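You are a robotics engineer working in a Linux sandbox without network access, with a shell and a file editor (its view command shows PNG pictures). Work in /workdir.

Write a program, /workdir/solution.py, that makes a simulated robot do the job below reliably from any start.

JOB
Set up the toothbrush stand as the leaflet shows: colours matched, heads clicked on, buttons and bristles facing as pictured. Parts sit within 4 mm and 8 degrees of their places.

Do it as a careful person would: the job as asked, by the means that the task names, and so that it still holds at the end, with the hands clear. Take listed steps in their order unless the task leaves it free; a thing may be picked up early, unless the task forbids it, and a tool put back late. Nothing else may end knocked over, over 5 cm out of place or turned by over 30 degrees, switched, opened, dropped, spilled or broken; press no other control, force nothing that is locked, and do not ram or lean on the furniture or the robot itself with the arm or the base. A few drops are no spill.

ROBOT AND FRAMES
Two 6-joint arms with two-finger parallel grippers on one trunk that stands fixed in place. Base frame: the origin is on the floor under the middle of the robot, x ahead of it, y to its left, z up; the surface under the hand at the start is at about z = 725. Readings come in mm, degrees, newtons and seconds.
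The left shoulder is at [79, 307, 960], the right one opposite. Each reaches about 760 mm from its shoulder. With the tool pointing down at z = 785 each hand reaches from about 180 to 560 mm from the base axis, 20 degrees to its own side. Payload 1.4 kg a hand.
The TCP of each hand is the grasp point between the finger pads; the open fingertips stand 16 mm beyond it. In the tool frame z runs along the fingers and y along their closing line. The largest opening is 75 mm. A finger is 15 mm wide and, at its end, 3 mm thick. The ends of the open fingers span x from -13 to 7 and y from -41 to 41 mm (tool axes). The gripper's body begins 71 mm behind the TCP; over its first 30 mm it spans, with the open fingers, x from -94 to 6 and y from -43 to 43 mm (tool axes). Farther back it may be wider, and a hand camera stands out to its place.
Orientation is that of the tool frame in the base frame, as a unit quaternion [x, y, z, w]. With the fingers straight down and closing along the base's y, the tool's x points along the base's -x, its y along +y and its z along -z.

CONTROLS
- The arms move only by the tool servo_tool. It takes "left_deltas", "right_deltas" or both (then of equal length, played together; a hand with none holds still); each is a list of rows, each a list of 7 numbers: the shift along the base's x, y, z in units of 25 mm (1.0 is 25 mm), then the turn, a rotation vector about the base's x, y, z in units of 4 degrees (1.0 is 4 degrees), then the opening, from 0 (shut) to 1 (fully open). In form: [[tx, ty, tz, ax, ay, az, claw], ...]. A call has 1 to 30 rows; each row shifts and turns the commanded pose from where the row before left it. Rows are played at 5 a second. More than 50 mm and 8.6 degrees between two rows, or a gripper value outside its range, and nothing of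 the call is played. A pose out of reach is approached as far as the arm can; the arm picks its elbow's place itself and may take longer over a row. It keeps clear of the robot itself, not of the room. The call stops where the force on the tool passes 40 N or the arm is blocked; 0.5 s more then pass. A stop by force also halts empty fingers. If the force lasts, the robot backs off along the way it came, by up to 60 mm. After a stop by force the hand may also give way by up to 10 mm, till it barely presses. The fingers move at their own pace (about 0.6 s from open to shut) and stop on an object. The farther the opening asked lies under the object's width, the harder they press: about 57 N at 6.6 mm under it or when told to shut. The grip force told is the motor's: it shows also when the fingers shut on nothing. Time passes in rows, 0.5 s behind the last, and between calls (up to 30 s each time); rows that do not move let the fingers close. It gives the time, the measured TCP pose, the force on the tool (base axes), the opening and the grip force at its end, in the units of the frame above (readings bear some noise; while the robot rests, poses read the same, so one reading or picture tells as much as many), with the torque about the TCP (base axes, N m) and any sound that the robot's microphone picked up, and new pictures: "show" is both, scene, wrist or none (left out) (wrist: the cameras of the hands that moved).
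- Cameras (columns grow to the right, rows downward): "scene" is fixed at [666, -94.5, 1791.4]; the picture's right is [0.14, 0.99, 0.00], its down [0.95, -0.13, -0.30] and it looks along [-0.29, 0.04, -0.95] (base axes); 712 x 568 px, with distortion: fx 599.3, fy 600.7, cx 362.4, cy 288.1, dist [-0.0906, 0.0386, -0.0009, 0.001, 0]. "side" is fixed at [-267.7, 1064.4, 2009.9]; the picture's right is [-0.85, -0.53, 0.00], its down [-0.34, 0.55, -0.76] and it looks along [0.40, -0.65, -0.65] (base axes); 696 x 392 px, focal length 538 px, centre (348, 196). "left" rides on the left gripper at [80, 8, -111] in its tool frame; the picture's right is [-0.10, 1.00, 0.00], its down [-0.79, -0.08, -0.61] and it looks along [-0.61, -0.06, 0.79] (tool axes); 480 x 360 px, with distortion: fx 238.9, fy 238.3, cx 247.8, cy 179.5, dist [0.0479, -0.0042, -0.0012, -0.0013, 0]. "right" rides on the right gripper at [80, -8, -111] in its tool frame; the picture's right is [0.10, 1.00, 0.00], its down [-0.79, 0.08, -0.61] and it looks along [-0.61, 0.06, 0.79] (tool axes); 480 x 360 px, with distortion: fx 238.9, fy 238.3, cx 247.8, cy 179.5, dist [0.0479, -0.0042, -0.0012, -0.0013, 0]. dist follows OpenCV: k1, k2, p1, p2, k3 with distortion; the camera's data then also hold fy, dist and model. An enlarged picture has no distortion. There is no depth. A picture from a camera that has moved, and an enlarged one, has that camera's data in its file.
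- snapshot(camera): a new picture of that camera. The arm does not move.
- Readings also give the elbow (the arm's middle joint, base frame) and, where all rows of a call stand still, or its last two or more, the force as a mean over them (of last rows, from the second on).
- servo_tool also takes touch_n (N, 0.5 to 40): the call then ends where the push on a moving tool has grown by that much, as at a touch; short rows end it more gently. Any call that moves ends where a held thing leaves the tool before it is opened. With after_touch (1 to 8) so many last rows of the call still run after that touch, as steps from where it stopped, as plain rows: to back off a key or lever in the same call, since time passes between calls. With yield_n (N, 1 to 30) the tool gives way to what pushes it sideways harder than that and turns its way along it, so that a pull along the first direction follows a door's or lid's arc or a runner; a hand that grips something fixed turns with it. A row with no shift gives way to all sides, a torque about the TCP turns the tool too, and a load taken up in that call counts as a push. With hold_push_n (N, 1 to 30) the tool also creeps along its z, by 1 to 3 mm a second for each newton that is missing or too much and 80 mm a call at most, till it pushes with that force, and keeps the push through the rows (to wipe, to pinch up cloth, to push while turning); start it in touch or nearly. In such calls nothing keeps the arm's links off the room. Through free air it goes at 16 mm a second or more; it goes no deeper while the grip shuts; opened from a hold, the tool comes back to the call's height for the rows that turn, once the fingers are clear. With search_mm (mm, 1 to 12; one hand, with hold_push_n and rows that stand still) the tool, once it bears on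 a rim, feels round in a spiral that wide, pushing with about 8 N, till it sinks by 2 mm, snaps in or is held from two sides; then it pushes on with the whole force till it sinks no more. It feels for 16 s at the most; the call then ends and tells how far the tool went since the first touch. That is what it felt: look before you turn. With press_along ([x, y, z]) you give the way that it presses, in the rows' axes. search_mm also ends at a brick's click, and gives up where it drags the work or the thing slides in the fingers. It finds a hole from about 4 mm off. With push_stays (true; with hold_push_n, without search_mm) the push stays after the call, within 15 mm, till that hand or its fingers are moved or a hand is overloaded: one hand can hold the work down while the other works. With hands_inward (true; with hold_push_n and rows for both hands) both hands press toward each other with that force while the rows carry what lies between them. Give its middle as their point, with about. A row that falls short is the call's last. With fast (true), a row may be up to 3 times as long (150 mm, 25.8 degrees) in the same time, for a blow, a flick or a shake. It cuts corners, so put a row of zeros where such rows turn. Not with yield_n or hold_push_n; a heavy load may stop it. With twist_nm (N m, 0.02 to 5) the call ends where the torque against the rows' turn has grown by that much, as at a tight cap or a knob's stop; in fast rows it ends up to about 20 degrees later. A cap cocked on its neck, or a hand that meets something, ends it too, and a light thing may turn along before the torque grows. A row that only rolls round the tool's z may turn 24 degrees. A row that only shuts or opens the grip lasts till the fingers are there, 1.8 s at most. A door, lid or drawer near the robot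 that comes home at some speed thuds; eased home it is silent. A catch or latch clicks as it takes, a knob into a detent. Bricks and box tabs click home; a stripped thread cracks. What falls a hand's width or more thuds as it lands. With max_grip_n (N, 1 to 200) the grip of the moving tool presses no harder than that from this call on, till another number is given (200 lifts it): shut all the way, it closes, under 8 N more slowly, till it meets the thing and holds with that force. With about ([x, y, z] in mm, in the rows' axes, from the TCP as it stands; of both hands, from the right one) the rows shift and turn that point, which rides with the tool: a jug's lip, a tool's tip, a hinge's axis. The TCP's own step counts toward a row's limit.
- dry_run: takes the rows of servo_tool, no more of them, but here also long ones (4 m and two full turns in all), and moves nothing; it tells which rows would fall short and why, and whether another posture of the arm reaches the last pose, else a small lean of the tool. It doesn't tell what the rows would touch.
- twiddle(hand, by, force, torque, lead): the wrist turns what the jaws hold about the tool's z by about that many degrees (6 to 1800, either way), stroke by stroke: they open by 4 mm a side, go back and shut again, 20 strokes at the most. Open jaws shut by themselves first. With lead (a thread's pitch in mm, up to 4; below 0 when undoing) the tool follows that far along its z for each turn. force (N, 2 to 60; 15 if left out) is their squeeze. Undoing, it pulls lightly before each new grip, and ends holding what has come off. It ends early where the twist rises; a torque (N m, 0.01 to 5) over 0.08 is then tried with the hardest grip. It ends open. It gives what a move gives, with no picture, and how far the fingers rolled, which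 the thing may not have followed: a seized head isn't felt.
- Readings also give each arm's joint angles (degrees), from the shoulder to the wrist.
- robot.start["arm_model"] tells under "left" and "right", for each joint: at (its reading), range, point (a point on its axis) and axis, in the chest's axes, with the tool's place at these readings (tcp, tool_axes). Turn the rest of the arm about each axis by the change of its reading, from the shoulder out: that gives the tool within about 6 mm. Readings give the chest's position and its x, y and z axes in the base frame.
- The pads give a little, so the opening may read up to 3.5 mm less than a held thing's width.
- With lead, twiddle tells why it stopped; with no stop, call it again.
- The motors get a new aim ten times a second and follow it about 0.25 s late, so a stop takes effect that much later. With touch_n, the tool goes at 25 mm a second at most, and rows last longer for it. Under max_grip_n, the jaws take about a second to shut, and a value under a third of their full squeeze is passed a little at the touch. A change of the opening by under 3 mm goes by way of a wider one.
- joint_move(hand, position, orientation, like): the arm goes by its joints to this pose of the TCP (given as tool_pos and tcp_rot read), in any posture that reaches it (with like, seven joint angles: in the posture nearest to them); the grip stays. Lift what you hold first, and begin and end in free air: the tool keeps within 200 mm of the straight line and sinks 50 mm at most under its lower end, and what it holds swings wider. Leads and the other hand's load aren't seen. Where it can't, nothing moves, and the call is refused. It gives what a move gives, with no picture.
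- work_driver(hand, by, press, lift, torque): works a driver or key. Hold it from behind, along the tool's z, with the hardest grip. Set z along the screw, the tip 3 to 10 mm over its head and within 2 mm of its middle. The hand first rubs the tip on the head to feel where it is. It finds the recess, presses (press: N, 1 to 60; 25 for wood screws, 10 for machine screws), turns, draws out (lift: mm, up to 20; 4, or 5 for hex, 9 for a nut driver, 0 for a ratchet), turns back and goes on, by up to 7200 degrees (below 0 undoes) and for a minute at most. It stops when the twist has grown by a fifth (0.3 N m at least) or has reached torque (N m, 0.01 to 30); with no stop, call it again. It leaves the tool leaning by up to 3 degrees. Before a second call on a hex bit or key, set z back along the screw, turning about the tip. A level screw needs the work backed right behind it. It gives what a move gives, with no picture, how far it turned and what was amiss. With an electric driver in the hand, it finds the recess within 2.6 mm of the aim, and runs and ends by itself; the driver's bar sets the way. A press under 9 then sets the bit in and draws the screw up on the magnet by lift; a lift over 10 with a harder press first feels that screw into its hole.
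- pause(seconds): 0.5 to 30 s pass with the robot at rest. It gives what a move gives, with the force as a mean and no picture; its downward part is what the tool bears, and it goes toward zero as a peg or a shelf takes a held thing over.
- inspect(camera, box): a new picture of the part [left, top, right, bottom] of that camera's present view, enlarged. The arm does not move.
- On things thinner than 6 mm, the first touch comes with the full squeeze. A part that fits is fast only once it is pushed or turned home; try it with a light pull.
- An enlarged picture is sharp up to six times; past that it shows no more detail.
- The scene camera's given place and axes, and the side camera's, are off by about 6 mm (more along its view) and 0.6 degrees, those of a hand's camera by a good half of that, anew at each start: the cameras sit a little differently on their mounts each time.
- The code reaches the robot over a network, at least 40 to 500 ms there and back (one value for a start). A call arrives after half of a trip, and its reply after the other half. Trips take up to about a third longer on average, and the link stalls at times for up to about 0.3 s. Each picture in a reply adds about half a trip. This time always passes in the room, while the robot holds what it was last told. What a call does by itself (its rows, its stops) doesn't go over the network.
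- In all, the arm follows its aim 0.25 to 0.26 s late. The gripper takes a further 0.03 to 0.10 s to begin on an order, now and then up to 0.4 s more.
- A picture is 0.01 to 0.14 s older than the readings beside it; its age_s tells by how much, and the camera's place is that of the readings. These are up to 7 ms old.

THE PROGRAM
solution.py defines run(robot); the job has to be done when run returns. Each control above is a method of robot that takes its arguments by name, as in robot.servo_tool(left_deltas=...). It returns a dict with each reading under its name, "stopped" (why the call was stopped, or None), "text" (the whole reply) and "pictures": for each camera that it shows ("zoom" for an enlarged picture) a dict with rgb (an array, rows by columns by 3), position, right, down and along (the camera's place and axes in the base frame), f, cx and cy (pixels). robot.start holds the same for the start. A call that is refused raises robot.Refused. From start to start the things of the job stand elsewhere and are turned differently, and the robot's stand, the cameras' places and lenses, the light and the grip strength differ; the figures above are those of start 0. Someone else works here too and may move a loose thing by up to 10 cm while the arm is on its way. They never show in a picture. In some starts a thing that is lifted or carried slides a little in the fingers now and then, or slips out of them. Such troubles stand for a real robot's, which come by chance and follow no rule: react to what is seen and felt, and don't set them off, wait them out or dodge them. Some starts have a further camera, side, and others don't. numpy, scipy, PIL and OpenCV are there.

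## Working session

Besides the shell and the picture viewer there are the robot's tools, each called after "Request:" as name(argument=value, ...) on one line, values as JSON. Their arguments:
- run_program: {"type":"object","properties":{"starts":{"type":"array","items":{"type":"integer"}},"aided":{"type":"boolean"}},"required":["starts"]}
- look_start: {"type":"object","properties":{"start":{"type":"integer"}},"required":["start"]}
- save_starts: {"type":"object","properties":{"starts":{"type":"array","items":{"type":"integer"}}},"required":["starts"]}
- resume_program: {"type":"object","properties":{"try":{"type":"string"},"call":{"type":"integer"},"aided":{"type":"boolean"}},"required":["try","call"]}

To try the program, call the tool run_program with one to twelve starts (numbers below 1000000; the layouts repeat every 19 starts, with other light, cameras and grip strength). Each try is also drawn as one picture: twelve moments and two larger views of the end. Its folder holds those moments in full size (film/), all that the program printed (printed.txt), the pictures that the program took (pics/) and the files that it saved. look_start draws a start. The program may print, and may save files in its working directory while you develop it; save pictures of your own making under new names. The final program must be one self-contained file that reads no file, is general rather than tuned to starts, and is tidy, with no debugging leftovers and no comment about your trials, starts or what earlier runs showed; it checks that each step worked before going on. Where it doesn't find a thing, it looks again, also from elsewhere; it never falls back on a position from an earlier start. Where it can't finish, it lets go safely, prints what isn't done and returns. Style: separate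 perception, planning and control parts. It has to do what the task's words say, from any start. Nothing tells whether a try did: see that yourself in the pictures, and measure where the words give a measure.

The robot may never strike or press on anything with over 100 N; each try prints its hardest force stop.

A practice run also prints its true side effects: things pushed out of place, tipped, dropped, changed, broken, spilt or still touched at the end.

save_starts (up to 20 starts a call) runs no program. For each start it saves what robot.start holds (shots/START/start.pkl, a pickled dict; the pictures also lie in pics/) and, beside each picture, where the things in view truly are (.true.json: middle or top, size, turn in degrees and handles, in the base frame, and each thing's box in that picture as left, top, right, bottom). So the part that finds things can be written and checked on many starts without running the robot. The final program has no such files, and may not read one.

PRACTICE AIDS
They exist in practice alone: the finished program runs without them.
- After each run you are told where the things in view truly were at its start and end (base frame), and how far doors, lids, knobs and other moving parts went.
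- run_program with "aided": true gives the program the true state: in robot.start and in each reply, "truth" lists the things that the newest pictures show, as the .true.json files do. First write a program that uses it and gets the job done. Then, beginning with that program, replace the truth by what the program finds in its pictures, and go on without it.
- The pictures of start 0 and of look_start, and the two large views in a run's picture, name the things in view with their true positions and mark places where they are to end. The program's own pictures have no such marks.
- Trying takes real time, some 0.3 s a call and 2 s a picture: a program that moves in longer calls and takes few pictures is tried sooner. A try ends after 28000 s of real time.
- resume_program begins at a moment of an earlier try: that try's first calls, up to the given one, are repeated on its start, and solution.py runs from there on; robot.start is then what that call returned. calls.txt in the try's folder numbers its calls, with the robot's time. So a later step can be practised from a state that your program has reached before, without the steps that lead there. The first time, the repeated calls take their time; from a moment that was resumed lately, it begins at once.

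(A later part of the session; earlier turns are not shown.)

```bash
cd /workdir; cat src/50_scene.py
```

```text
# =====================================================================
# Perception, part 3: the scene. Known things are followed from picture to
# picture; unknown and missing ones are searched for by their colour.
# =====================================================================

# For each kind of thing: its solids, the colour to search for, and the yaws that look different.
KINDS = {
    'stand': (stand_solids, 'slate', 360), 'rack': (rack_solids, 'sky', 180), 'holder': (holder_solids, 'white', 180),
    'beaker': (beaker_solids, 'yellow', 0), 'handle': (handle_solids, None, 0),
    'dispenser': (dispenser_solids, 'teal', 0), 'ring': (ring_solids, None, 0), 'head': (head_solids, 'white', 0),
    'leaflet': (leaflet_solids, None, 0),
}
FLOORS = {'stand': STAND_FLOOR, 'rack': RACK_FLOOR, 'holder': HOLDER_FLOOR}
PLAN_X, PLAN_Y = np.arange(100, 1000, 5.0), np.arange(-700, 700, 5.0)


class Thing(Node):
    def __init__(self, kind, label=None):
        solids, key, self.yaws = KINDS[kind]
        super().__init__(kind if label is None else f'{label} {kind}', np.eye(4),
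                         solids=solids(label) if label in COLOURS else solids())
        self.kind, self.label, self.key = kind, label, key or label
        self.round = kind in ('ring', 'dispenser', 'beaker')
        self.known, self.faced = False, kind not in ('handle', 'head')
        self.seen = self.missed = 0             # the last pictures that showed it, and that should have

    @property
    def shape(self):
        """The solids to look for; the button or bristles are left out while the front is unknown."""
        return self.solids if self.faced else self.solids[:-1]

    @property
    def lost(self):
        return not self.known or self.missed > self.seen

    def placed(self):
        pose = self.pose
        return [(solid, pose) for solid in self.shape]

    def slack(self):
        """The covariance of how far it may have been nudged, or have slid in the fingers, unnoticed."""
        if isinstance(self.parent, Hand):
            slides = adjoint(inverse(self.local)) * (3, 1, 4, 2 * DEG, 6 * DEG, 2 * DEG)
            return slides @ slides.T + np.diag(spread(0, 2, 0, 4) ** 2)
        return np.diag((spread(6, 0.3, 0.3, 4) if self.parent is None else spread(1, 2, 2, 8)) ** 2)

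    def span(self, low=0.0, high=np.inf):
        """The corners of a box around the part of the thing between two heights."""
        points = np.vstack([solid.points for solid in self.solids])
        least, most = points.min(0), points.max(0)
        least[2], most[2] = max(low, least[2]), min(high, most[2])
        return apply(self.pose, np.array(list(itertools.product(*zip(least, most)))))


class Scene:
    def __init__(self, start):
        self.belief, self.hands, self.cameras, self.mounts = Belief(), {}, {}, {}
        for name in HANDS:
            self.hands[name] = self.belief.add(Hand(name, self._reading(start, name)), Hand.DEVIATION)
        for name, picture in start['pictures'].items():
            pose, hand = picture_pose(picture), self.hands.get(name)
            if hand:
                self.mounts[name] = pose = inverse(hand.reading) @ pose
            deviation = spread(2.2, 4.6, 0.3, 0.3) if hand else spread(5, 10, 0.6, 0.6)
            self.cameras[name] = self.belief.add(Node(name, pose, hand), deviation)
        labels = {'handle': COLOURS, 'ring': COLOURS, 'head': ('first', 'second', 'third')}
        things = [Thing(kind, label) for kind in KINDS for label in labels.get(kind, [None])]
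        self.things = {thing.name: self.belief.add(thing, np.zeros(6)) for thing in things}
        self.lenses, self.samples = dict(start['pictures']), {name: [] for name in self.cameras}
        self.wood, self.count, self.edges = {}, 0, None
        self.plan = np.zeros((3, len(PLAN_X), len(PLAN_Y)), np.float32)
        self.read(start)

    @staticmethod
    def _reading(reply, name):
        return frame(Rotation.from_quat(reply[f'{name}_tcp_rot']).as_matrix(), reply[f'{name}_tool_pos'])

    def read(self, reply):
        for name, hand in self.hands.items():
            if f'{name}_tool_pos' in reply:
                hand.take_reading(self._reading(reply, name), self.belief)
                hand.opening = reply[f'{name}_width']

    def known(self, *kinds):
        return [thing for thing in self.things.values() if thing.known and (not kinds or thing.kind in kinds)]

    def see(self, name, picture, enlarged=False, search=True):
        """Takes in one picture of the named camera."""
        hand = self.hands.get(name)
        if hand:
            hand.take_reading(picture_pose(picture) @ inverse(self.mounts[name]), self.belief)
        if not enlarged and len(self.samples[name]) < 5:
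            self.samples[name].append(picture)
            self.wood[name] = wood_colour(self.samples[name])
        if self.wood.get(name) is None:
            return None
        self.count += 1
        view = View(picture, self.cameras[name], self.wood[name])
        if hand and hand.held is None and not enlarged:
            self._see_fingers(view, hand)
        for thing in self._in_view(view):
            self._follow(view, thing)
        for thing in self.things.values():
            if search and thing.lost and thing.parent is None and thing.kind != 'leaflet':
                self._search(view, thing)
            if not thing.faced and thing.seen == self.count:
                self._find_front(view, thing)
        if not enlarged and not self.things['leaflet'].known:
            self._map(view)
        return view

    def solids(self, *but):
        """The solids of the arms and the known things with their poses, but for those of the given nodes."""
        return [item for node in (*self.hands.values(), *self.known()) if node not in but for item in node.placed()]

    def clear_share(self, name, camera, points, placed):
        """The share of the points that the named camera would see from this pose, past the given solids."""
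        back, lens = inverse(camera), self.lenses[name]
        seen = apply(back, points)
        pixels = (lens['cx'], lens['cy']) + lens['f'] * seen[:, :2] / seen[:, 2:].clip(1, None)
        inside = ((pixels > 20) & (pixels < np.array(lens['rgb'].shape[1::-1]) - 20)).all(1) & (seen[:, 2] > 20)
        if not inside.any():
            return 0.0
        return np.mean(inside & (first_hits(unit(seen), [(solid, back @ pose) for solid, pose in placed])[0] > norm(seen)))

    # ----- following known things -----

    def _others(self, view, *but):
        back = inverse(view.camera.pose)
        return [(solid, back @ pose) for solid, pose in self.solids(*but)]

    def _in_view(self, view):
        """The known things in the picture, the clearest first."""
        back, weights = inverse(view.camera.pose), {}
        for thing in self.known():
            outline = Outline(view, thing.shape, back @ thing.pose, [])
            if len(outline):
                outline = Outline(view, thing.shape, back @ thing.pose, self._others(view, thing))
                weights[thing] = len(outline) * (0.3 if thing.kind in ('head', 'ring', 'holder') else 1)
        return sorted((thing for thing in weights if weights[thing]), key=weights.get, reverse=True)

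    def _see_fingers(self, view, hand):
        pose, jacobian = self.belief.relative(hand, view.camera)
        doubt = self.belief.doubt(hand, view.camera)
        match = Match(view, hand.fingers(), pose, doubt + np.diag(spread(0.3, 0.3, 0.1, 0.1) ** 2), [])
        if match.count > 20 and match.support > 0.7 and match.surprise < 25:
            self.belief.update(jacobian, *match.blurred(spread(0.4, 0.4, 0.5, 0.5)))

    def _follow(self, view, thing):
        pose, jacobian = self.belief.relative(thing, view.camera)
        doubt, others = self.belief.doubt(thing, view.camera), self._others(view, thing)
        match = Match(view, thing.shape, pose, doubt, others)
        if match.count < 12:
            return
        if match.support < 0.8 or match.surprise > 25:
            slack = thing.slack()
            wider = Match(view, thing.shape, pose, doubt + slack, others)
            if (wider.count >= 30 and wider.support > 0.75 and wider.surprise < 25
                    and (wider.support > match.support + 0.15 or match.surprise > 25)):
                self.belief.loosen(thing, slack)
                match = wider
        if match.surprise < 25 and match.support > (0.6 if match.certain else 0.75):
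            self.belief.update(jacobian, *match.blurred(spread(0.15, 0.15, 0.08, 0.08)))
            if match.count >= 20:
                thing.seen = self.count
        elif match.count >= 20 and match.filled < 0.3:
            thing.missed = self.count

    def _find_front(self, view, thing):
        """Turns the thing so that its button or bristles lie where the picture shows them."""
        mark, yaws = thing.solids[-1], np.arange(0, 360, 5)
        colour = 'white' if thing.kind == 'handle' else 'blue'
        poses = inverse(view.camera.pose) @ thing.pose @ turn('z', yaws)
        spots = apply(poses, np.array([[0, mark.points[:, 1].min() + 1, mark.centre[2]]]))[:, 0]
        rays, pixels = unit(spots), view.project(spots)
        size = view.focal * 10 / spots[:, 2] * (rays * poses[:, :3, 1]).sum(1)
        hidden = first_hits(rays, self._others(view, thing))[0] < norm(spots)
        evidence = sample(view.share[colour], pixels) * ((size > 3) & view.contains(pixels) & ~hidden)
        if (evidence > 0.6).sum() >= 3:
            mean = np.sum(evidence ** 4 * np.exp(1j * yaws * DEG))
            if abs(mean) > 0.9 * np.sum(evidence ** 4):
                self.belief.hang(thing, thing.parent, turn('z', np.angle(mean) / DEG))
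                self.belief.loosen(thing, spread(0, 0, 0, 10))
                thing.faced = True

    # ----- searching -----

    def floor_at(self, point, thing):
        """The height of what a thing at this point stands on."""
        for plate_ in self.known(*FLOORS):
            local = apply(inverse(plate_.pose), np.array([point]))[0]
            if thing.kind not in FLOORS and (np.abs(local[:2]) < plate_.solids[0].points[:, :2].max(0)).all():
                return TABLE_Z + FLOORS[plate_.kind]
        return TABLE_Z

    def _guesses(self, view, thing, blob):
        """Poses in which a solid of the thing's key colour would cover the blob, with the overlap."""
        camera, area = view.camera.pose, cv2.contourArea(blob)
        moments = cv2.moments(blob)
        ray = camera[:3, :3] @ view.rays(np.array([moments['m10'], moments['m01']]) / moments['m00'])
        attitudes = turn('z', np.arange(0, max(thing.yaws, 1), 6))
        back, guesses = inverse(camera), []
        for solid in [solid for solid in thing.shape if solid.colour == thing.key and solid.traced]:
            poses, overlaps = [], []
            for attitude in attitudes if ray[2] < -0.1 else []:
                centre, floor = apply(attitude, solid.centre[None])[0], TABLE_Z
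                for _ in range(2):
                    point = camera[:3, 3] + ray * (floor + centre[2] - camera[2, 3]) / ray[2]
                    floor = self.floor_at(point, thing)
                poses.append(shift(*(point - centre)) @ attitude)
                polygon = view.silhouette(solid, back @ poses[-1])
                shared = 0 if polygon is None else cv2.intersectConvexConvex(polygon, blob)[0]
                overlaps.append(shared and shared / (cv2.contourArea(polygon) + area - shared))
                if not poses[1:] and (polygon is None or not 0.15 < area / cv2.contourArea(polygon) < 3):
                    break
            peaks = ndimage.maximum_filter1d(overlaps or [0], 9, mode='wrap')
            guesses += [(overlap, pose) for overlap, peak, pose in zip(overlaps, peaks, poses) if overlap == peak > 0.3]
        return guesses

    def _plausible(self, view, thing, pose):
        """Whether a thing can be there: on the table, and not inside another one."""
        if not (PLAN_X[0] < pose[0, 3] < PLAN_X[-1] and PLAN_Y[0] < pose[1, 3] < PLAN_Y[-1]):
            return False
        middle = apply(pose, thing.solids[0].centre[None])
        for other in self.known():
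            local = apply(inverse(other.pose), middle)[0]
            if other is not thing and other.kind != 'holder' and not other.lost and any(
                    (solid.planes[:, :3] @ local + solid.planes[:, 3]).max() < 0 for solid in other.solids):
                return False
        angles = np.linspace(0, 2 * np.pi, 16, endpoint=False)
        size = np.abs(thing.solids[0].points[:, :2]).max(0) + (30 if thing.kind == 'handle' else 10)
        around = np.c_[np.c_[np.cos(angles), np.sin(angles)] * size * 1.3, np.zeros(16)]
        pixels = view.project(apply(inverse(view.camera.pose) @ pose, around))
        return sample(view.share['wood'] + view.share['sky'], pixels).mean() > 0.3

    def _search(self, view, thing):
        if thing.kind == 'head' and not thing.seen:
            return
        others, back = self._others(view, thing), inverse(view.camera.pose)
        fingers = [(solid, pose) for solid, pose in others if solid.colour == 'dark' and solid.radius < 75]
        hidden = cv2.dilate(view.mask(fingers if view.camera.parent else []), np.ones((7, 7), np.uint8))
        guesses = [guess for blob in view.blobs(thing.key, hidden) for guess in self._guesses(view, thing, blob)]
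        guesses = [guess for guess in guesses if self._plausible(view, thing, guess[1])]
        deviation = spread(14, 3 if thing.kind == 'handle' else 0.2, 0.1, 6)
        best, score = None, 0
        for _, pose in sorted(guesses, key=lambda guess: -guess[0])[:4]:
            carried = adjoint(inverse(back @ pose))
            doubt = carried @ self.belief.doubt(view.camera, None) @ carried.T
            match = Match(view, thing.shape, back @ pose, doubt + np.diag(deviation ** 2), others)
            if match.count >= (14 if thing.kind == 'ring' else 50) and match.support > 0.78 and match.filled > 0.6:
                if match.support * match.count ** 0.25 > score:
                    best, score = (pose, match), match.support * match.count ** 0.25
        if best:
            pose, match = best
            self.belief.reset(thing, None, pose, deviation)
            self.belief.update(self.belief.relative(thing, view.camera)[1], match.information, match.pull)
            self._found(view, thing)

    def _found(self, view, thing):
        thing.known, thing.seen, thing.faced = True, self.count, thing.kind not in ('handle', 'head')
        if thing.kind == 'rack':
            self._find_heads(view, thing)

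    def _find_heads(self, view, rack):
        """Turns the rack so that its heads stand where the picture shows them."""
        heads = [thing for thing in self.things.values() if thing.kind == 'head']
        places = [shift(x, RACK_Y, RACK_FLOOR) for x in RACK_X]
        axis = np.vstack([apply(place, np.array([(0, 0, z) for z in range(25, 70, 5)])) for place in places])
        pixels = view.project(apply(inverse(view.camera.pose) @ rack.pose @ turn('z', [0, 180]), axis))
        shown = sample(view.share['bristle'], pixels).mean(1)
        if abs(shown[0] - shown[1]) < 0.25 and any(head.parent is rack or not head.seen for head in heads):
            rack.known = False
            return
        self.belief.hang(rack, None, turn('z', 180 * shown.argmax()))
        for head, place in zip(heads, places):
            if not head.seen:
                self.belief.reset(head, rack, place, spread(0.4, 0.3, 0.6, 6))
                head.known, head.faced, head.seen = True, True, self.count

    def settle(self, thing):
        """Takes in that a thing stands upright on what lies under it."""
        pose = thing.pose
        upright = shift(*pose[:2, 3], self.floor_at(pose[:3, 3], thing)) @ turn('z', yaw_of(pose))
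        self.belief.pin(thing, None, upright, spread(1e3, 0.2, 0.2, 1e3))

    # ----- the table and the leaflet -----

    def _map(self, view):
        """Adds the picture to a plan of the table's plane: how often seen, as wood and as white."""
        points = np.stack(np.broadcast_arrays(PLAN_X[:, None], PLAN_Y, TABLE_Z), -1)
        seen = apply(inverse(view.camera.pose), points)
        pixels = view.project(seen).clip(-1, 2000)
        hidden = cv2.dilate(view.mask(self._others(view)), np.ones((5, 5), np.uint8))
        doubt = self.belief.doubt(view.camera, None)
        blur = np.trace(doubt[:3, :3]) + np.trace(doubt[3:5, 3:5]) * (norm(seen) ** 2 / (view.camera.pose[2, 3] - TABLE_Z)) ** 2
        weight = (seen[..., 2] > 50) * view.contains(pixels) * (sample(hidden, pixels) == 0) * 100 / (100 + blur)
        self.plan += weight * np.stack([np.ones_like(weight), *(sample(view.share[c], pixels) for c in ('wood', 'white'))])

    def find_table(self):
        """The table is the hull of the largest wooden patch."""
        wood = ndimage.binary_opening(self.plan[1] > 0.7 * (self.plan[0] + 0.05), iterations=3)
        patches, count = ndimage.label(wood)
        if count:
            i, j = np.nonzero(patches == 1 + np.bincount(patches[wood] - 1).argmax())
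            self.edges = ConvexHull(np.c_[PLAN_X[i], PLAN_Y[j]]).equations

    def inland(self, points):
        """How far points lie inside the table's edges."""
        return -(points[..., :2] @ self.edges[:, :2].T + self.edges[:, 2]).max(-1)

    def find_leaflet(self):
        """The leaflet's lower edge has white behind it, and wood before it and at both ends."""
        wood, white = self.plan[1:] / (self.plan[0] + 0.05)
        grid = np.stack(np.broadcast_arrays(np.arange(-55, 56)[:, None] * 5.0, np.arange(-55, 56) * 5.0, 0.0), -1)
        best = 0
        for yaw in range(0, 360, 3):
            x, y = np.moveaxis(apply(turn('z', -yaw), grid)[..., :2], -1, 0)
            behind, before = (np.abs(x) < 205) & (0 < y) & (y < 50), (np.abs(x) < 205) & (-30 < y) & (y < 0)
            ends = (np.abs(np.abs(x) - 230) < 15) & (-10 < y) & (y < 25)
            score = sum(cv2.filter2D(image, -1, (part / part.sum()).astype(np.float32), borderType=cv2.BORDER_CONSTANT)
                        for image, part in ((white - wood, behind), (wood - white, before), (wood - white, ends)))
            if score.max() > best:
                best, (i, j) = score.max(), np.unravel_index(score.argmax(), score.shape)
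                pose = shift(PLAN_X[i], PLAN_Y[j], TABLE_Z) @ turn('z', yaw)
        if best > 1.4:
            self.belief.reset(self.things['leaflet'], None, pose, np.zeros(6))
            self.things['leaflet'].known = True
        return best
```

```bash
cd /workdir; cat src/60_reach.py src/62_transfer.py
```

```text
# =====================================================================
# Planning, part 1: clearances, grasps and ways through the air.
# =====================================================================

FAR = 25.0                                  # clearances are not told apart beyond this
STRAIGHT_ELBOW = np.arctan2(FOREARM[1], FOREARM[0]) / DEG - 90
HEADINGS, TILTS = np.arange(0, 360, 10), np.arange(-90, 91, 10)
BACK_OFF = 45.0
LEVERS = np.array([9, 8, 6, 4, 3, 2])        # about how many mm the hand moves for a degree of each joint
OPEN, SHUT = 75.0, 0.0
# For each kind: width, opening for the approach, place of the axis along the pads, heights of the fingertips.
GRIPS = {'handle': (27, 41, 0, (54, 72, 92)), 'dispenser': (28, 42, 0, (44, 62, 82)),
         'beaker': (50, 66, 0, (32, 46, 58)), 'head': (13.6, 28, 11, (7.5,)), 'ring': (18, 32, 15, (1.8,)),
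         'stand': (37.4, 52, 10, (STAND_FLOOR + 5, STAND_FLOOR + 11))}


def distances(points, solid, poses):
    """For each pose of a solid, its distance from the nearest of the points."""
    result, reach = np.full(len(poses), FAR), solid.radius + FAR
    if len(poses):
        centres = apply(poses, solid.centre[None])[:, 0]
        points = points[((points > centres.min(0) - reach) & (points < centres.max(0) + reach)).all(1)]
        for first in range(0, len(poses), 400):
            rows, columns = np.nonzero(cdist(centres[first:first + 400], points) < reach)
            rows += first
            local = np.einsum('ni,nij->nj', points[columns] - poses[rows, :3, 3], poses[rows, :3, :3])
            np.minimum.at(result, rows, (local @ solid.bounds[:, :3].T + solid.bounds[:, 3]).max(1))
    return result


def cloud_of(placed):
    return np.vstack([np.zeros((0, 3))] + [apply(pose, solid.cloud) for solid, pose in placed])


def clearance(points, placed, floor=TABLE_Z):
    """How far solids at stacks of poses stay from the points and the floor. Fingertips may come 3 mm closer."""
    return np.min([np.minimum(distances(points, solid, poses), apply(poses, solid.points)[..., 2].min(1) - floor)
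                   + 3 * (solid.colour == 'dark' and solid.traced) for solid, poses in placed], axis=0)


def strain(joints):
    """Cost of a posture: it grows toward the joints' ends and the straight elbow, and is inf too near them."""
    low = np.maximum(JOINT_LOW, np.where(np.arange(6) == 2, STRAIGHT_ELBOW + 8, -180))
    room = np.minimum(joints - low, JOINT_HIGH - joints).min(-1)
    cost = np.square(np.maximum(1 - room / 20, 0)) + np.square(joints[..., 4:] / (90, 150)).sum(-1)
    return np.where(room > 3, cost, np.inf)


def crowding(gaps):
    return np.where(gaps > 4, 2 * np.square(np.maximum(1 - gaps / 16, 0)), np.inf)


@functools.cache
def grasps(kind):
    """Tool poses in a thing's frame, by heading, tilt and height, with the thing's axis between the pads."""
    _, _, along, heights = GRIPS[kind]
    across = (1 + 3.6 * np.clip(TILTS / 25, -1, 1)) * along / 15
    poses = turn('y', 180 - TILTS) @ shift(-across, 0, -along)
    tip = FINGER_SOLIDS[1][0].points
    lowest = apply(poses, tip[tip[:, 2] > 14])[..., 2].min(1)
    return turn('z', HEADINGS)[:, None, None] @ shift(z=np.array(heights) - lowest[:, None]) @ poses[:, None]


def retreats(tools, rise=None):
    """The poses along which the open hand comes and goes; with rise, also those of the lift."""
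    poses = [tools @ shift(z=-back) for back in (0, BACK_OFF / 2, BACK_OFF)]
    return poses + ([] if rise is None else [shift(z=rise) @ tools])


def hand_gaps(points, tools, opening):
    """How far the open hand stays from the points while it comes and goes."""
    return np.min([clearance(points, [(solid, poses) for solid in hand_solids('left')[:3]]
                             + placed_fingers(poses, opening), -np.inf) for poses in retreats(tools)], axis=0)


@functools.cache
def grasp_costs(kind, faced=True):
    """Cost of each grasp by itself: the hand must clear the thing, and the fingers its button or bristles."""
    (width, opening, *_), tools = GRIPS[kind], grasps(kind)
    solids = Thing(kind, COLOURS[0] if kind in ('handle', 'ring') else None).solids
    body = solids[:-1] if kind in ('handle', 'head') else solids
    gaps = hand_gaps(cloud_of([(solid, np.eye(4)) for solid in body]), tools[0].reshape(-1, 4, 4), opening + 2)
    costs = np.where(gaps > 3, 0, np.inf).reshape(tools.shape[1:3]) + np.zeros(tools.shape[:3])
    if kind in ('handle', 'head'):
        least = {'handle': 0.5, 'head': -2.6}[kind]
        gaps = np.min([distances(solids[-1].cloud, *item) for item in
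                       placed_fingers(tools.reshape(-1, 4, 4), width - 2)], axis=0).reshape(costs.shape)
        gaps = gaps if faced else gaps.min(0)
        costs += np.where(gaps > least, 0.3 * np.maximum(1 - (gaps - least) / 3, 0), np.inf)
    weight = 1.0 if kind in ('head', 'ring') else 0.5
    return costs + weight * np.minimum(np.square((TILTS - 18) / 28), 4)[:, None]


def reach_costs(hand, tools, rise):
    """What it takes to reach grasps at these tool poses, to come and go and to lift, if nothing is in the way."""
    return np.maximum(*(strain(hand.joints_for(poses)) for poses in (tools, shift(z=rise) @ tools)))


class Space:
    """The room in which one arm moves: the things and the other arm, but for the given ones."""

    def __init__(self, scene, name, *but):
        self.hand = scene.hands[name]
        self.points = cloud_of([item for node in (*scene.known(), scene.hands[OTHER[name]])
                                if not any(node.rides_on(left_out) for left_out in (self.hand, *but))
                                for item in node.placed()])

    def gaps(self, joints, opening, load=None):
        placed = self.hand.placed(joints, opening)
        tools = placed[len(ARM_SOLIDS)][1]
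        carried = [(solid, tools @ load.local) for solid in load.solids] if load else []
        return clearance(self.points, placed + carried)

    def costs(self, tools, opening, rise, costs):
        """Adds to the costs of grasps at these tool poses what it takes to reach them, come, go and lift."""
        costs, shape = np.array(costs, float).ravel(), np.shape(costs)
        joints = [self.hand.joints_for(poses) for poses in retreats(tools.reshape(-1, 4, 4), rise)]
        costs += np.max([strain(each) for each in joints], axis=0)
        gaps = np.full(len(costs), FAR)
        for each in joints:
            alive = np.isfinite(costs) & (gaps > 4)
            if alive.any():
                gaps[alive] = np.minimum(gaps[alive], self.gaps(each[alive], opening))
        return (costs + crowding(gaps)).reshape(shape)

    def _steps(self, corners):
        """Joint angles along straight lines between corners, close enough together to be checked."""
        pieces = [corners[:1]]
        for a, b in zip(corners, corners[1:]):
            count = int(np.abs(b - a) @ LEVERS / 14) + 1
            pieces.append(np.linspace(a, b, count + 1)[1:])
        return np.vstack(pieces)

    def _routes(self, ends):
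        """Routes between two postures by corners above and behind them, the shortest first."""
        random, rises, corners = np.random.default_rng(0), np.array([25, 50, 80, 120, 170, 230]), []
        for joints, tool in zip(ends, self.hand.frames_at(ends)[-1]):
            inward = unit((ARM_BASE[self.hand.name] - tool[:3, 3]) * (1, 1, 0))
            poses = np.vstack([frame(position=rises[:, None] * (UP + pull * inward)) @ tool for pull in (0, 0.7)]
                              + [tool @ shift(z=-rises[:4])])
            every = np.vstack([self.hand.joints_for(poses), joints + rises[1:, None] * (0, -0.12, 0, 0.04, 0, 0)])
            corners.append(np.vstack([joints, every[np.isfinite(strain(every))]]))
        routes = [np.array([ends[0], a, b, ends[1]]) for a in corners[0] for b in corners[1]]
        for _ in range(300):
            a, b = (each[random.integers(len(each))] for each in corners)
            middle = (a + b) / 2 + random.normal((0, -12, 0, 0, 0, 0), (12, 15, 15, 20, 15, 15))
            if np.isfinite(strain(middle)):
                routes.append(np.array([ends[0], a, middle, b, ends[1]]))
        return sorted(routes, key=lambda route: norm(np.diff(route, axis=0) * LEVERS).sum() + 60 * len(route))

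    def way(self, goal, opening):
        """Joint angles along a short way to the goal that keeps a margin, except where its ends do not.
        They lie farther apart where there is room."""
        ends = np.array([self.hand.joints, goal])
        places, least = self.hand.frames_at(ends)[-1][:, :3, 3], self.gaps(ends, opening, self.hand.held)
        routes = self._routes(ends)
        for margin, slope, tries in ((FAR - 1, 0.25, 120), (12, 0.15, len(routes))):
            for route in routes[:tries]:
                steps = self._steps(route)
                apart = cdist(self.hand.frames_at(steps)[-1][:, :3, 3], places)
                need = np.minimum(margin, (least - 2.5 + slope * apart).min(1))
                if len(steps) > 8 and (self.gaps(steps[2::6], opening, self.hand.held) < need[2::6]).any():
                    continue
                gaps = self.gaps(steps, opening, self.hand.held)
                if (gaps >= need).all():
                    roomy = (ndimage.minimum_filter1d(gaps, 7) > FAR - 1) & (apart[:, 1] > 0)
                    return steps[~roomy | (np.arange(len(steps)) % 3 == 0)]
        return None


def viewpoint(scene, name, points, shown, ranges, wish):
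    """Joint angles from which a hand's camera sees points on the shown things, from a distance within the ranges.
    wish gives the cost of each direction from the points to the camera."""
    hand, mount, random = scene.hands[name], scene.cameras[name].local, np.random.default_rng(scene.count)
    azimuth, slope, distance = random.uniform((-180, 15, ranges[0]), (180, 90, ranges[1]), (3000, 3)).T
    sight = tool_pose((0, 0, 0), azimuth, slope)[:, :3, 2]
    tools = tool_pose((0, 0, 0), azimuth + random.normal(0, 18, 3000), slope - 38 + random.normal(0, 14, 3000))
    tools[:, :3, 3] = points.mean(0) - distance[:, None] * sight - tools[:, :3, :3] @ mount[:3, 3]
    joints = hand.joints_for(tools)
    costs = strain(joints) + wish(-sight) + distance / 300 + np.nan_to_num(norm((joints - hand.joints) * LEVERS)) / 1500
    order = np.argsort(costs)[:min(300, np.isfinite(costs).sum())]
    if not len(order):
        return None
    order = order[Space(scene, name).gaps(joints[order], OPEN) > FAR - 1]
    placed, best = scene.solids(hand, *shown), (np.inf, None)
    for index in order[:60]:
        if costs[index] < best[0]:
            share = scene.clear_share(name, tools[index] @ mount, points, placed + hand.placed(joints[index], OPEN)[2:])
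            if share > 0.25:
                best = min(best, (costs[index] + 4 * (1 - share), joints[index]), key=lambda option: option[0])
    return best[1]


# =====================================================================
# Planning, part 2: which hand takes a part how, and where it sets it down.
# =====================================================================

RELAY = 3.0                                 # the cost of setting a part down on the way and taking it anew
LIFT = 26.0                                 # frees a part from its cup or peg


class Place:
    """Where a thing is set down: a pose in a base's frame (None: the room), entered from depth above it."""

    def __init__(self, base, local, depth=0.0):
        self.base, self.local, self.depth = base, local, depth

    @property
    def pose(self):
        return self.local if self.base is None else self.base.pose @ self.local

    def turned(self, yaw):
        return Place(self.base, self.local @ turn('z', yaw), self.depth)


def leaflet_steps(things):
    """The leaflet's steps in their order, each as the seats of its parts."""
    def socket(colour):
        return Place(things['stand'], shift(SOCKET_X[colour], 0, STAND_FLOOR), SOCKET_TOP - STAND_FLOOR)

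    def neck(colour, z):
        return Place(things[f'{colour} handle'], shift(z=z), HANDLE_TOP - z)

    heads = [thing for thing in things.values() if thing.kind == 'head']
    return [{things[f'{colour} handle']: socket(colour) for colour in COLOURS},
            {things[f'{colour} ring']: neck(colour, SHOULDER_Z) for colour in COLOURS},
            {head: neck(colour, NECK_Z) for head, colour in zip(heads, COLOURS)},
            {things['dispenser']: socket('white')},
            {things['beaker']: Place(things['stand'], shift(PEG_X, 0, STAND_FLOOR), PEG_TOP - STAND_FLOOR)}]


def turned_costs(costs):
    """From the costs of grasps on a thing, those on the same thing turned by each of the headings."""
    return np.stack([np.roll(costs, -step, 0) for step in range(len(HEADINGS))])


class Transfer:
    """The ways to bring a part to its seat: at once, or by a free spot on the table. With no seat the part is
    only put aside, away from the points that are to be kept clear."""

    def __init__(self, scene, thing, seat, keep_clear=np.zeros((0, 3))):
        self.scene, self.thing, self.seat, self.keep_clear = scene, thing, seat, keep_clear
        self.spaces = {name: Space(scene, name, thing, scene.hands[OTHER[name]]) for name in HANDS}
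        self.grasps, self.own = grasps(thing.kind), grasp_costs(thing.kind, thing.faced)

    def _costs(self, name, place, tools, own=0.0, checked=True):
        """Costs of tool poses in the part's frame while it is at a place."""
        space, tools, rise = self.spaces[name], place.pose @ tools, max(place.depth + 8, LIFT)
        if not checked:
            return own + reach_costs(space.hand, tools, rise)
        return space.costs(tools, GRIPS[self.thing.kind][1], rise, own + np.zeros(tools.shape[:-2]))

    def _seat_costs(self):
        if self.seat is None:
            return dict.fromkeys(HANDS, self.own)
        costs = {name: self._costs(name, self.seat, self.grasps, self.own) for name in HANDS}
        return {name: each.min(0) + np.zeros(each.shape) if self.thing.round else each for name, each in costs.items()}

    def _onward(self, spot, checked):
        """By the yaw at which the part stands on a spot: the cost of bringing it to its seat from there."""
        usable = np.where(np.isfinite(self.own).any(0), 0, np.inf)
        there = {name: self._costs(name, spot, self.grasps, usable, checked) for name in HANDS}
        direct = np.min([(turned_costs(there[name]) + self._seat_costs[name]).min((1, 2, 3)) for name in HANDS], 0)
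        again = np.min([(turned_costs(there[name]) + self.own).min((1, 2, 3)) for name in HANDS], 0)
        return np.minimum(direct, again + 2 * RELAY + min(costs.min() for costs in self._seat_costs.values()))

    def _spots(self):
        """Places on the table with room around them, each with the cost of its narrowness."""
        points = np.array([(x, y, TABLE_Z) for x in range(240, 640, 45) for y in range(-450, 451, 45)])
        radius = self.thing.solids[0].points[:, 0].max()
        taken = np.vstack([self.spaces['left'].points, self.keep_clear])
        room = np.minimum(KDTree(taken[:, :2]).query(points[:, :2])[0], self.scene.inland(points))
        return [(Place(None, shift(*point)), np.square(max(1 - gap / 90, 0)))
                for point, gap in zip(points, room - radius) if gap > 30]

    def _best(self, tools, sources):
        """Cost, hand, grasp and place, from the costs of taking the part by tool poses turned through the headings."""
        def choice(place, onward, extra, checked=True):
            options = []
            for name, source in sources.items():
                usable = np.where(np.isfinite(source).any(0), 0, np.inf)
                if place is self.seat and not self.thing.round:
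                    usable = np.where(np.isfinite(source), 0, np.inf)
                total = turned_costs(self._costs(name, place, tools, usable, checked)) + source
                total += onward[:, None, None, None] + extra
                step, *index = np.unravel_index(total.argmin(), total.shape)
                options.append((total.min(), name, tools[tuple(index)], place.turned(HEADINGS[step])))
            return min(options, key=lambda option: option[0])

        best = (np.inf, None, None, None)
        if self.seat is not None:
            best = choice(self.seat, np.where(self.thing.round | (HEADINGS == 0), 0, np.inf), 0)
        if best[0] > RELAY + min(source.min() for source in sources.values()) + 0.6:
            spots = [(choice(spot, self._onward(spot, False), RELAY + narrow, False)[0], spot, narrow)
                     for spot, narrow in self._spots()]
            for hope, spot, narrow in sorted(spots, key=lambda item: item[0])[:12]:
                if hope < best[0] - 0.3:
                    best = min(best, choice(spot, self._onward(spot, True), RELAY + narrow), key=lambda item: item[0])
        return best

    def sources(self):
        here = Place(None, self.thing.pose)
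        return {name: self._costs(name, here, self.grasps, self.own) for name in HANDS}

    def taking(self):
        """For a part at rest: cost, hand, and the tool's pose in the part's frame."""
        return self._best(self.grasps, self.sources())[:3]

    def setting(self):
        """For a part in the hand: cost and place."""
        tools = turn('z', HEADINGS)[:, None, None] @ inverse(self.thing.local)
        cost, _, _, place = self._best(tools, {self.thing.parent.name: np.where(HEADINGS == 0, 0, np.inf)[:, None, None]})
        return cost, place
```

```bash
cd /workdir; cat src/64_stand.py src/70_driver.py src/90_job.py
```

```text
# =====================================================================
# Planning, part 3: where the stand should be for the hands to reach its
# seats, and how it is slid there. Table poses are (x, y, yaw).
# =====================================================================

DRAG, HOPELESS = 4.0, 25.0                  # the costs of one slide, and of a part that can't be fitted
STAND_RIM = np.array([(x, y, 0) for x in np.linspace(-152.5, 152.5, 21) for y in np.linspace(-40, 40, 7)
                      if abs(x) > 152 or abs(y) > 39])


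def on_table(places):
    return shift(places[..., 0], places[..., 1], TABLE_Z) @ turn('z', places[..., 2])


def table_pose(pose):
    return np.r_[pose[:2, 3], yaw_of(pose)]


def sweep(a, b, count):
    """Poses from table pose a to b, turning the shorter way."""
    change = b - a
    change[..., 2] = wrap(change[..., 2])
    return on_table(a + np.linspace(0, 1, count)[:, None] * change[..., None, :])


def job_costs(scene, seats, open_parts, poses):
    """For each pose of the stand, about what it costs to fit the open parts."""
    stand, total = scene.things['stand'], np.zeros(len(poses))
    fitted = {stand: np.eye(4)}
    few = np.s_[1::2, np.isin(TILTS, (0, 20, 30, 40, 50, 60))]
    for thing, seat in seats.items():
        local = fitted[seat.base] @ seat.local
        if thing in open_parts and thing.known:
            transfer = Transfer(scene, thing, seat)
            tools, own = (local @ transfer.grasps[few]).reshape(-1, 4, 4), transfer.own[few].ravel()
            around = cloud_of([(solid, pose) for each, pose in fitted.items() for solid in each.solids])
            own = own + crowding(hand_gaps(around, tools, GRIPS[thing.kind][1]))
            alive, sources, options = np.isfinite(own), transfer.sources(), []
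            easiest = min(HOPELESS / 2, *(costs.min() for costs in sources.values()))
            for name, source in sources.items():
                source = (source.min(0) + np.zeros(source.shape) if thing.round else source)[few].ravel()[alive]
                lifted = shift(z=seat.depth + 8) @ poses[:, None] @ tools[alive]
                target = own[alive] + strain(scene.hands[name].joints_for(lifted))
                options.append((target + np.minimum(source, easiest + RELAY + 0.6)).min(1, initial=HOPELESS))
            total += np.min(options, axis=0)
        fitted[thing] = local
    return total


class Slides:
    """A roadmap of stand poses, joined by straight slides over the table."""

    def __init__(self, scene, seats, open_parts):
        self.scene, self.stand = scene, scene.things['stand']
        others = [thing for thing in scene.known() if not thing.rides_on(self.stand)]
        self.loose = [thing for thing in others if thing.kind in GRIPS and thing.parent is None
                      and thing.kind != 'handle']
        grid = np.stack(np.meshgrid(PLAN_X, PLAN_Y, indexing='ij'), -1)
        self.maps = []
        for group in [[thing for thing in others if thing not in self.loose]] + [[thing] for thing in self.loose]:
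            points = cloud_of([item for thing in group for item in thing.placed()])
            self.maps.append(KDTree(points[:, :2]).query(grid, distance_upper_bound=60)[0].clip(0, 60))
        self.maps[0] = np.minimum(self.maps[0], scene.inland(grid))
        self.maps = np.stack(self.maps, -1).astype(np.float32)

        here, random = table_pose(self.stand.pose), np.random.default_rng(0)
        places = np.vstack([random.normal(here, (70, 70, 35), (1500, 3)),
                            random.uniform((260, -250, -180), (620, 250, 180), (3000, 3))])
        places = places[self._room(on_table(places))[:, 0] > 18]
        self.places = np.vstack([here, random.permutation(places)[:300]])
        self.jobs = job_costs(scene, seats, open_parts, on_table(self.places))
        self.jobs += 2 * np.square(np.maximum(1 - self._room(on_table(self.places))[:, 0] / 45, 0))

    def _room(self, poses):
        """How far the stand at these poses is from the fixed things and from each loose part."""
        cells = ((apply(poses, STAND_RIM)[..., :2] - (PLAN_X[0], PLAN_Y[0])) / 5).round().astype(int)
        cells = cells.clip(0, np.array(self.maps.shape[:2]) - 1)
        return self.maps[cells[..., 0], cells[..., 1]].min(-2)

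    def _blocked(self, start, goals):
        """For slides from one place to others: whether the fixed things, and each loose part, are in the way."""
        room = self._room(sweep(self.places[start], self.places[goals], 21))
        return room.min(-2) < np.minimum(room[..., 0, :] - 2, 15).clip(1, None)

    def grasp(self, start, goal, *gone):
        """Cost, hand and the tool's pose in the stand's frame for one slide; the given parts will be gone."""
        poses = sweep(self.places[start], self.places[goal], 9)
        sockets = np.array([x for colour, x in SOCKET_X.items()])
        tools = (shift(sockets)[:, None, None, None] @ grasps('stand')[:, (TILTS >= 0) & (TILTS <= 60)]).reshape(-1, 4, 4)
        own = np.square(tools[:, 0, 3] / 150) + 0.5 * np.square((np.arccos(-tools[:, 2, 2]) / DEG - 15) / 28)
        own += 0.3 * crowding(hand_gaps(cloud_of([
            (solid, inverse(self.stand.pose) @ pose) for thing in self.scene.known() if thing.rides_on(self.stand)
            for solid, pose in thing.placed()]), tools, GRIPS['stand'][1]))
        options = []
        for name, hand in self.scene.hands.items():
            space = Space(self.scene, name, self.stand, self.scene.hands[OTHER[name]], *gone)
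            joints = hand.joints_for(poses[:, None] @ tools)
            costs = own + strain(joints).max(0) + np.where(np.abs(np.diff(joints, axis=0)).max((0, 2)) < 60, 0, np.inf)
            costs[np.argsort(costs)[60:]] = np.inf
            for pose in poses[::2]:
                costs = np.maximum(costs, space.costs(pose @ tools, GRIPS['stand'][1], LIFT, np.where(
                    np.isfinite(costs), own, np.inf)))
            options.append((costs.min(), name, tools[costs.argmin()]))
        return min(options, key=lambda option: option[0])

    def best(self):
        """The slides worth making, each as its start, its goal and the parts that must be put aside first."""
        every = np.arange(len(self.places))
        if self.jobs[0] < self.jobs.min() + DRAG:
            return []
        blocked = np.ones((len(every), len(every), self.maps.shape[-1]), bool)
        blocked[0] = self._blocked(0, every)
        goals = np.argsort(self.jobs)[:40]
        for start in every[1:]:
            blocked[start, goals] = self._blocked(start, goals)
        change = self.places[:, None] - self.places
        edges = DRAG + norm(change[..., :2]) / 500 + np.square(wrap(change[..., 2]) / 120)
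        edges = np.where(blocked[..., 0], np.inf, edges + RELAY * blocked[..., 1:].sum(-1))
        checked = set()
        for _ in range(40):
            costs, before = dijkstra(np.where(np.isfinite(edges), edges, 0), indices=0, return_predecessors=True)
            path = [int((costs + self.jobs).argmin())]
            while path[0]:
                path.insert(0, int(before[path[0]]))
            slides = [(a, b, [thing for thing, hit in zip(self.loose, blocked[a, b, 1:]) if hit])
                      for a, b in zip(path, path[1:])]
            fresh = [slide for slide in slides if slide[:2] not in checked]
            if not fresh:
                return slides
            for a, b, gone in fresh:
                checked.add((a, b))
                edges[a, b] += max(self.grasp(a, b, *gone)[0] - 1.5, 0)
        return slides

    def swept(self, slides):
        return np.vstack([apply(sweep(self.places[a], self.places[b], 21), STAND_RIM).reshape(-1, 3)
                          for a, b, _ in slides])
# =====================================================================
# Control, part 1: the driver turns postures and true tool poses into rows,
# and hands every reply to the scene.
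# =====================================================================

STIFFNESS = np.array([80, 80, 80, 10, 10, 10]) * 1000.0     # of the joints, N mm per radian
FRICTION = np.array([0.06, 0.33, 0.14, 0.14, 0.1, 0.1])     # degrees by which each joint trails its aim


class Trouble(Exception):
    """A step did not go as planned."""


class Driver:
    def __init__(self, robot, scene):
        self.robot, self.scene, self.reply = robot, scene, robot.start
        self.aim = {name: hand.reading for name, hand in scene.hands.items()}
        self.goal = {name: hand.joints for name, hand in scene.hands.items()}
        self.claw = {name: hand.opening for name, hand in scene.hands.items()}
        self.heading = {name: np.zeros(6) for name in HANDS}        # which way each joint last went
        self.sag = {name: np.zeros((2, 3)) for name in HANDS}       # shift and turn that the aim must be ahead

    def _command(self, name, joints, force):
        """The aim that brings the motors to these angles and pushes with a force (N, base axes) at the TCP."""
        self.heading[name] = (self.heading[name] + (joints - self.goal[name]) / 0.15).clip(-1, 1)
        self.goal[name] = joints
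        torques = arm_jacobian(name, joints)[:3].T @ (arm_frames(name, joints)[-1][:3, :3].T @ force)
        ahead = self.heading[name] * FRICTION + torques / STIFFNESS / DEG
        return moved(arm_frames(name, joints + ahead)[-1], *self.sag[name])

    def _rows(self, name, postures, pace, force):
        rows, claw = [], float(np.clip(self.claw[name] / OPEN, 0, 1))
        for joints in postures:
            aim = self._command(name, joints, force)
            offset, rotation = gap_between(self.aim[name], aim)
            count = int(max(norm(offset) / pace, norm(rotation) / np.clip(pace / 4, 2, 8)) + 0.999) or 1
            rows += [[*map(float, offset / count / 25), *map(float, rotation / count / 4), claw]] * count
            self.aim[name] = aim
        return rows + [[0.0] * 6 + [claw]]

    def play(self, paths, pace=45.0, force=np.zeros(3), free=True, **options):
        """Takes one hand or both through postures, at most pace mm a row. In free air the sag is learnt."""
        rows = {name: self._rows(name, postures, pace, force) for name, postures in paths.items()}
        length, short, self.heard = max(map(len, rows.values())), False, ''
        rows = {name: part + part[-1:] * (length - len(part)) for name, part in rows.items()}
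        for first in range(0, length, 30):
            self.reply = self.robot.servo_tool(
                **{f'{name}_deltas': part[first:first + 30] for name, part in rows.items()}, **options)
            self.scene.read(self.reply)
            self.heard += ' '.join(line for line in self.reply['text'].split('\n') if 'heard' in line)
            if self.reply['stopped'] or 'measured one' in self.reply['text'] or 'out of reach' in self.reply['text']:
                short = True
                break
        for name in paths:
            hand = self.scene.hands[name]
            if short:
                self.aim[name], self.goal[name] = hand.reading, hand.joints
            elif free:
                miss = np.array(gap_between(hand.reading, arm_frames(name, self.goal[name])[-1]))
                self.sag[name] = (self.sag[name] + miss * (0.9 if norm(miss[0]) > 3 else 0.55)).clip(-20, 20)
        if self.reply['stopped'] or (short and first + 30 < length):
            raise Trouble(self.reply['stopped'] or 'the arm fell short of its way')

    def move(self, name, poses, pace, **options):
        """Takes the tool through true poses."""
        postures = self.scene.hands[name].joints_for(np.array(poses))
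        if np.isnan(postures).any():
            raise Trouble(f'a pose is out of the {name} arm\'s reach')
        self.play({name: postures}, pace, **options)

    def grip(self, name, opening):
        self.claw[name] = opening
        self.play({name: []}, free=False)
        return self.scene.hands[name].opening

    def look(self, camera):
        self.scene.lenses[camera] = picture = self.robot.snapshot(camera=camera)['pictures'][camera]
        self.scene.see(camera, picture)

    def look_closely(self, camera, points, search=False):
        """An enlarged picture of these points, if the camera has them in view."""
        lens = self.scene.lenses[camera]
        seen = apply(inverse(self.scene.cameras[camera].pose), points)
        if seen[:, 2].min() < 20:
            return
        size = np.array(lens['rgb'].shape[1::-1])
        pixels = ((lens['cx'], lens['cy']) + lens['f'] * seen[:, :2] / seen[:, 2:]).clip(0, size)
        if np.ptp(pixels, axis=0).min() < 2:
            return
        half = size * np.clip((np.ptp(pixels, axis=0) / size).max() / 2 + 0.03, 1 / 12, 1 / 3)
        middle = ((pixels.min(0) + pixels.max(0)) / 2).clip(half, size - half)
        reply = self.robot.inspect(camera=camera, box=[int(v) for v in (*(middle - half), *(middle + half))])
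        self.scene.see(camera, reply['pictures']['zoom'], enlarged=True, search=search)


# =====================================================================
# The job: the leaflet's steps in their order, each checked by sight.
# =====================================================================


class Job:
    def __init__(self, robot):
        self.worker = Worker(robot)
        self.scene, self.things = self.worker.scene, self.worker.scene.things
        self.steps = leaflet_steps(self.things)
        self.seats = {thing: seat for step in self.steps for thing, seat in step.items()}

    def seated(self, thing):
        seat = self.seats[thing]
        if thing.lost or thing.parent is not seat.base or (thing.kind == 'head' and thing not in self.worker.snapped):
            return False
        error = inverse(seat.pose) @ thing.pose
        return norm(error[:3, 3]) < 3.5 and lean_of(error) < 6 and (thing.round or abs(yaw_of(error)) < 6)

    def open_parts(self):
        return [thing for thing in self.seats if not self.seated(thing)]

    def find(self, thing):
        """Looks again, from ever other sides, until it is known where the thing is and where its front is."""
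        tried = [np.array([1.0, 0, 0])]
        for attempt in range(5):
            if thing.known and (thing.lost or not thing.faced):
                name = self.worker.look_at(thing, lambda ways: 2 * (ways @ np.transpose(tried)).max(1) + ways[:, 2] ** 2)
                if name:
                    tried.append(unit(self.scene.cameras[name].pose[:3, 3] - thing.pose[:3, 3]))
            if thing.lost:
                if attempt == 1 and thing.parent is not None:
                    self.scene.belief.hang(thing, None)
                self.worker.look_around()
            if not thing.lost and thing.faced:
                return
        raise Trouble(f'the {thing.name} is not to be found')

    def carry(self, thing, seat, keep_clear=np.zeros((0, 3))):
        """One move of a part: into its seat, or to a spot on the table."""
        if not isinstance(thing.parent, Hand):
            cost, name, grasp = Transfer(self.scene, thing, seat, keep_clear).taking()
            if not np.isfinite(cost):
                raise Trouble(f'the hands can\'t bring the {thing.name} to its place')
            self.worker.take(thing, name, grasp)
        cost, place = Transfer(self.scene, thing, seat, keep_clear).setting()
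        if not np.isfinite(cost):
            cost, place = Transfer(self.scene, thing, None, keep_clear).setting()
        if not np.isfinite(cost):
            raise Trouble(f'no place for the {thing.name}')
        self.worker.put(thing, place)

    def repeat(self, act, done, attempts):
        """Acts until done; trouble is noted and the next attempt begins from what is seen then."""
        for _ in range(attempts):
            if done():
                return True
            try:
                act()
            except Trouble as trouble:
                print(f'Trying again: {trouble}.')
                self.worker.recover()
        return done()

    def fit(self, thing):
        def act():
            if not isinstance(thing.parent, Hand):
                self.worker.driver.look('scene')
                for each in (*(other for other in self.scene.known() if other.lost), self.seats[thing].base, thing):
                    self.find(each)
            if not self.seated(thing):
                self.carry(thing, self.seats[thing])

        return self.repeat(act, lambda: self.seated(thing), 8)

    def arrange_stand(self):
        """Slides the stand to where the hands reach its seats, if that is worth it."""
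        self.arranged = False

        def act():
            for thing in self.things.values():
                if thing.kind != 'leaflet':
                    self.find(thing)
            slides = Slides(self.scene, self.seats, self.open_parts())
            path = slides.best()
            for start, goal, in_the_way in path:
                for thing in in_the_way:
                    self.carry(thing, None, slides.swept(path))
                cost, name, grasp = slides.grasp(start, goal)
                if not np.isfinite(cost):
                    raise Trouble('the stand can\'t be gripped')
                self.worker.slide(name, grasp, slides.places[goal])
            self.arranged = True

        self.repeat(act, lambda: self.arranged, 4)

    def run(self):
        self.worker.look_around()
        self.arrange_stand()
        for step in self.steps:
            for thing in step:
                self.fit(thing)
        for name in HANDS:
            self.worker.park(name)
        print('Not done:', [thing.name for thing in self.open_parts()])


def run(robot):
    Job(robot).run()
```

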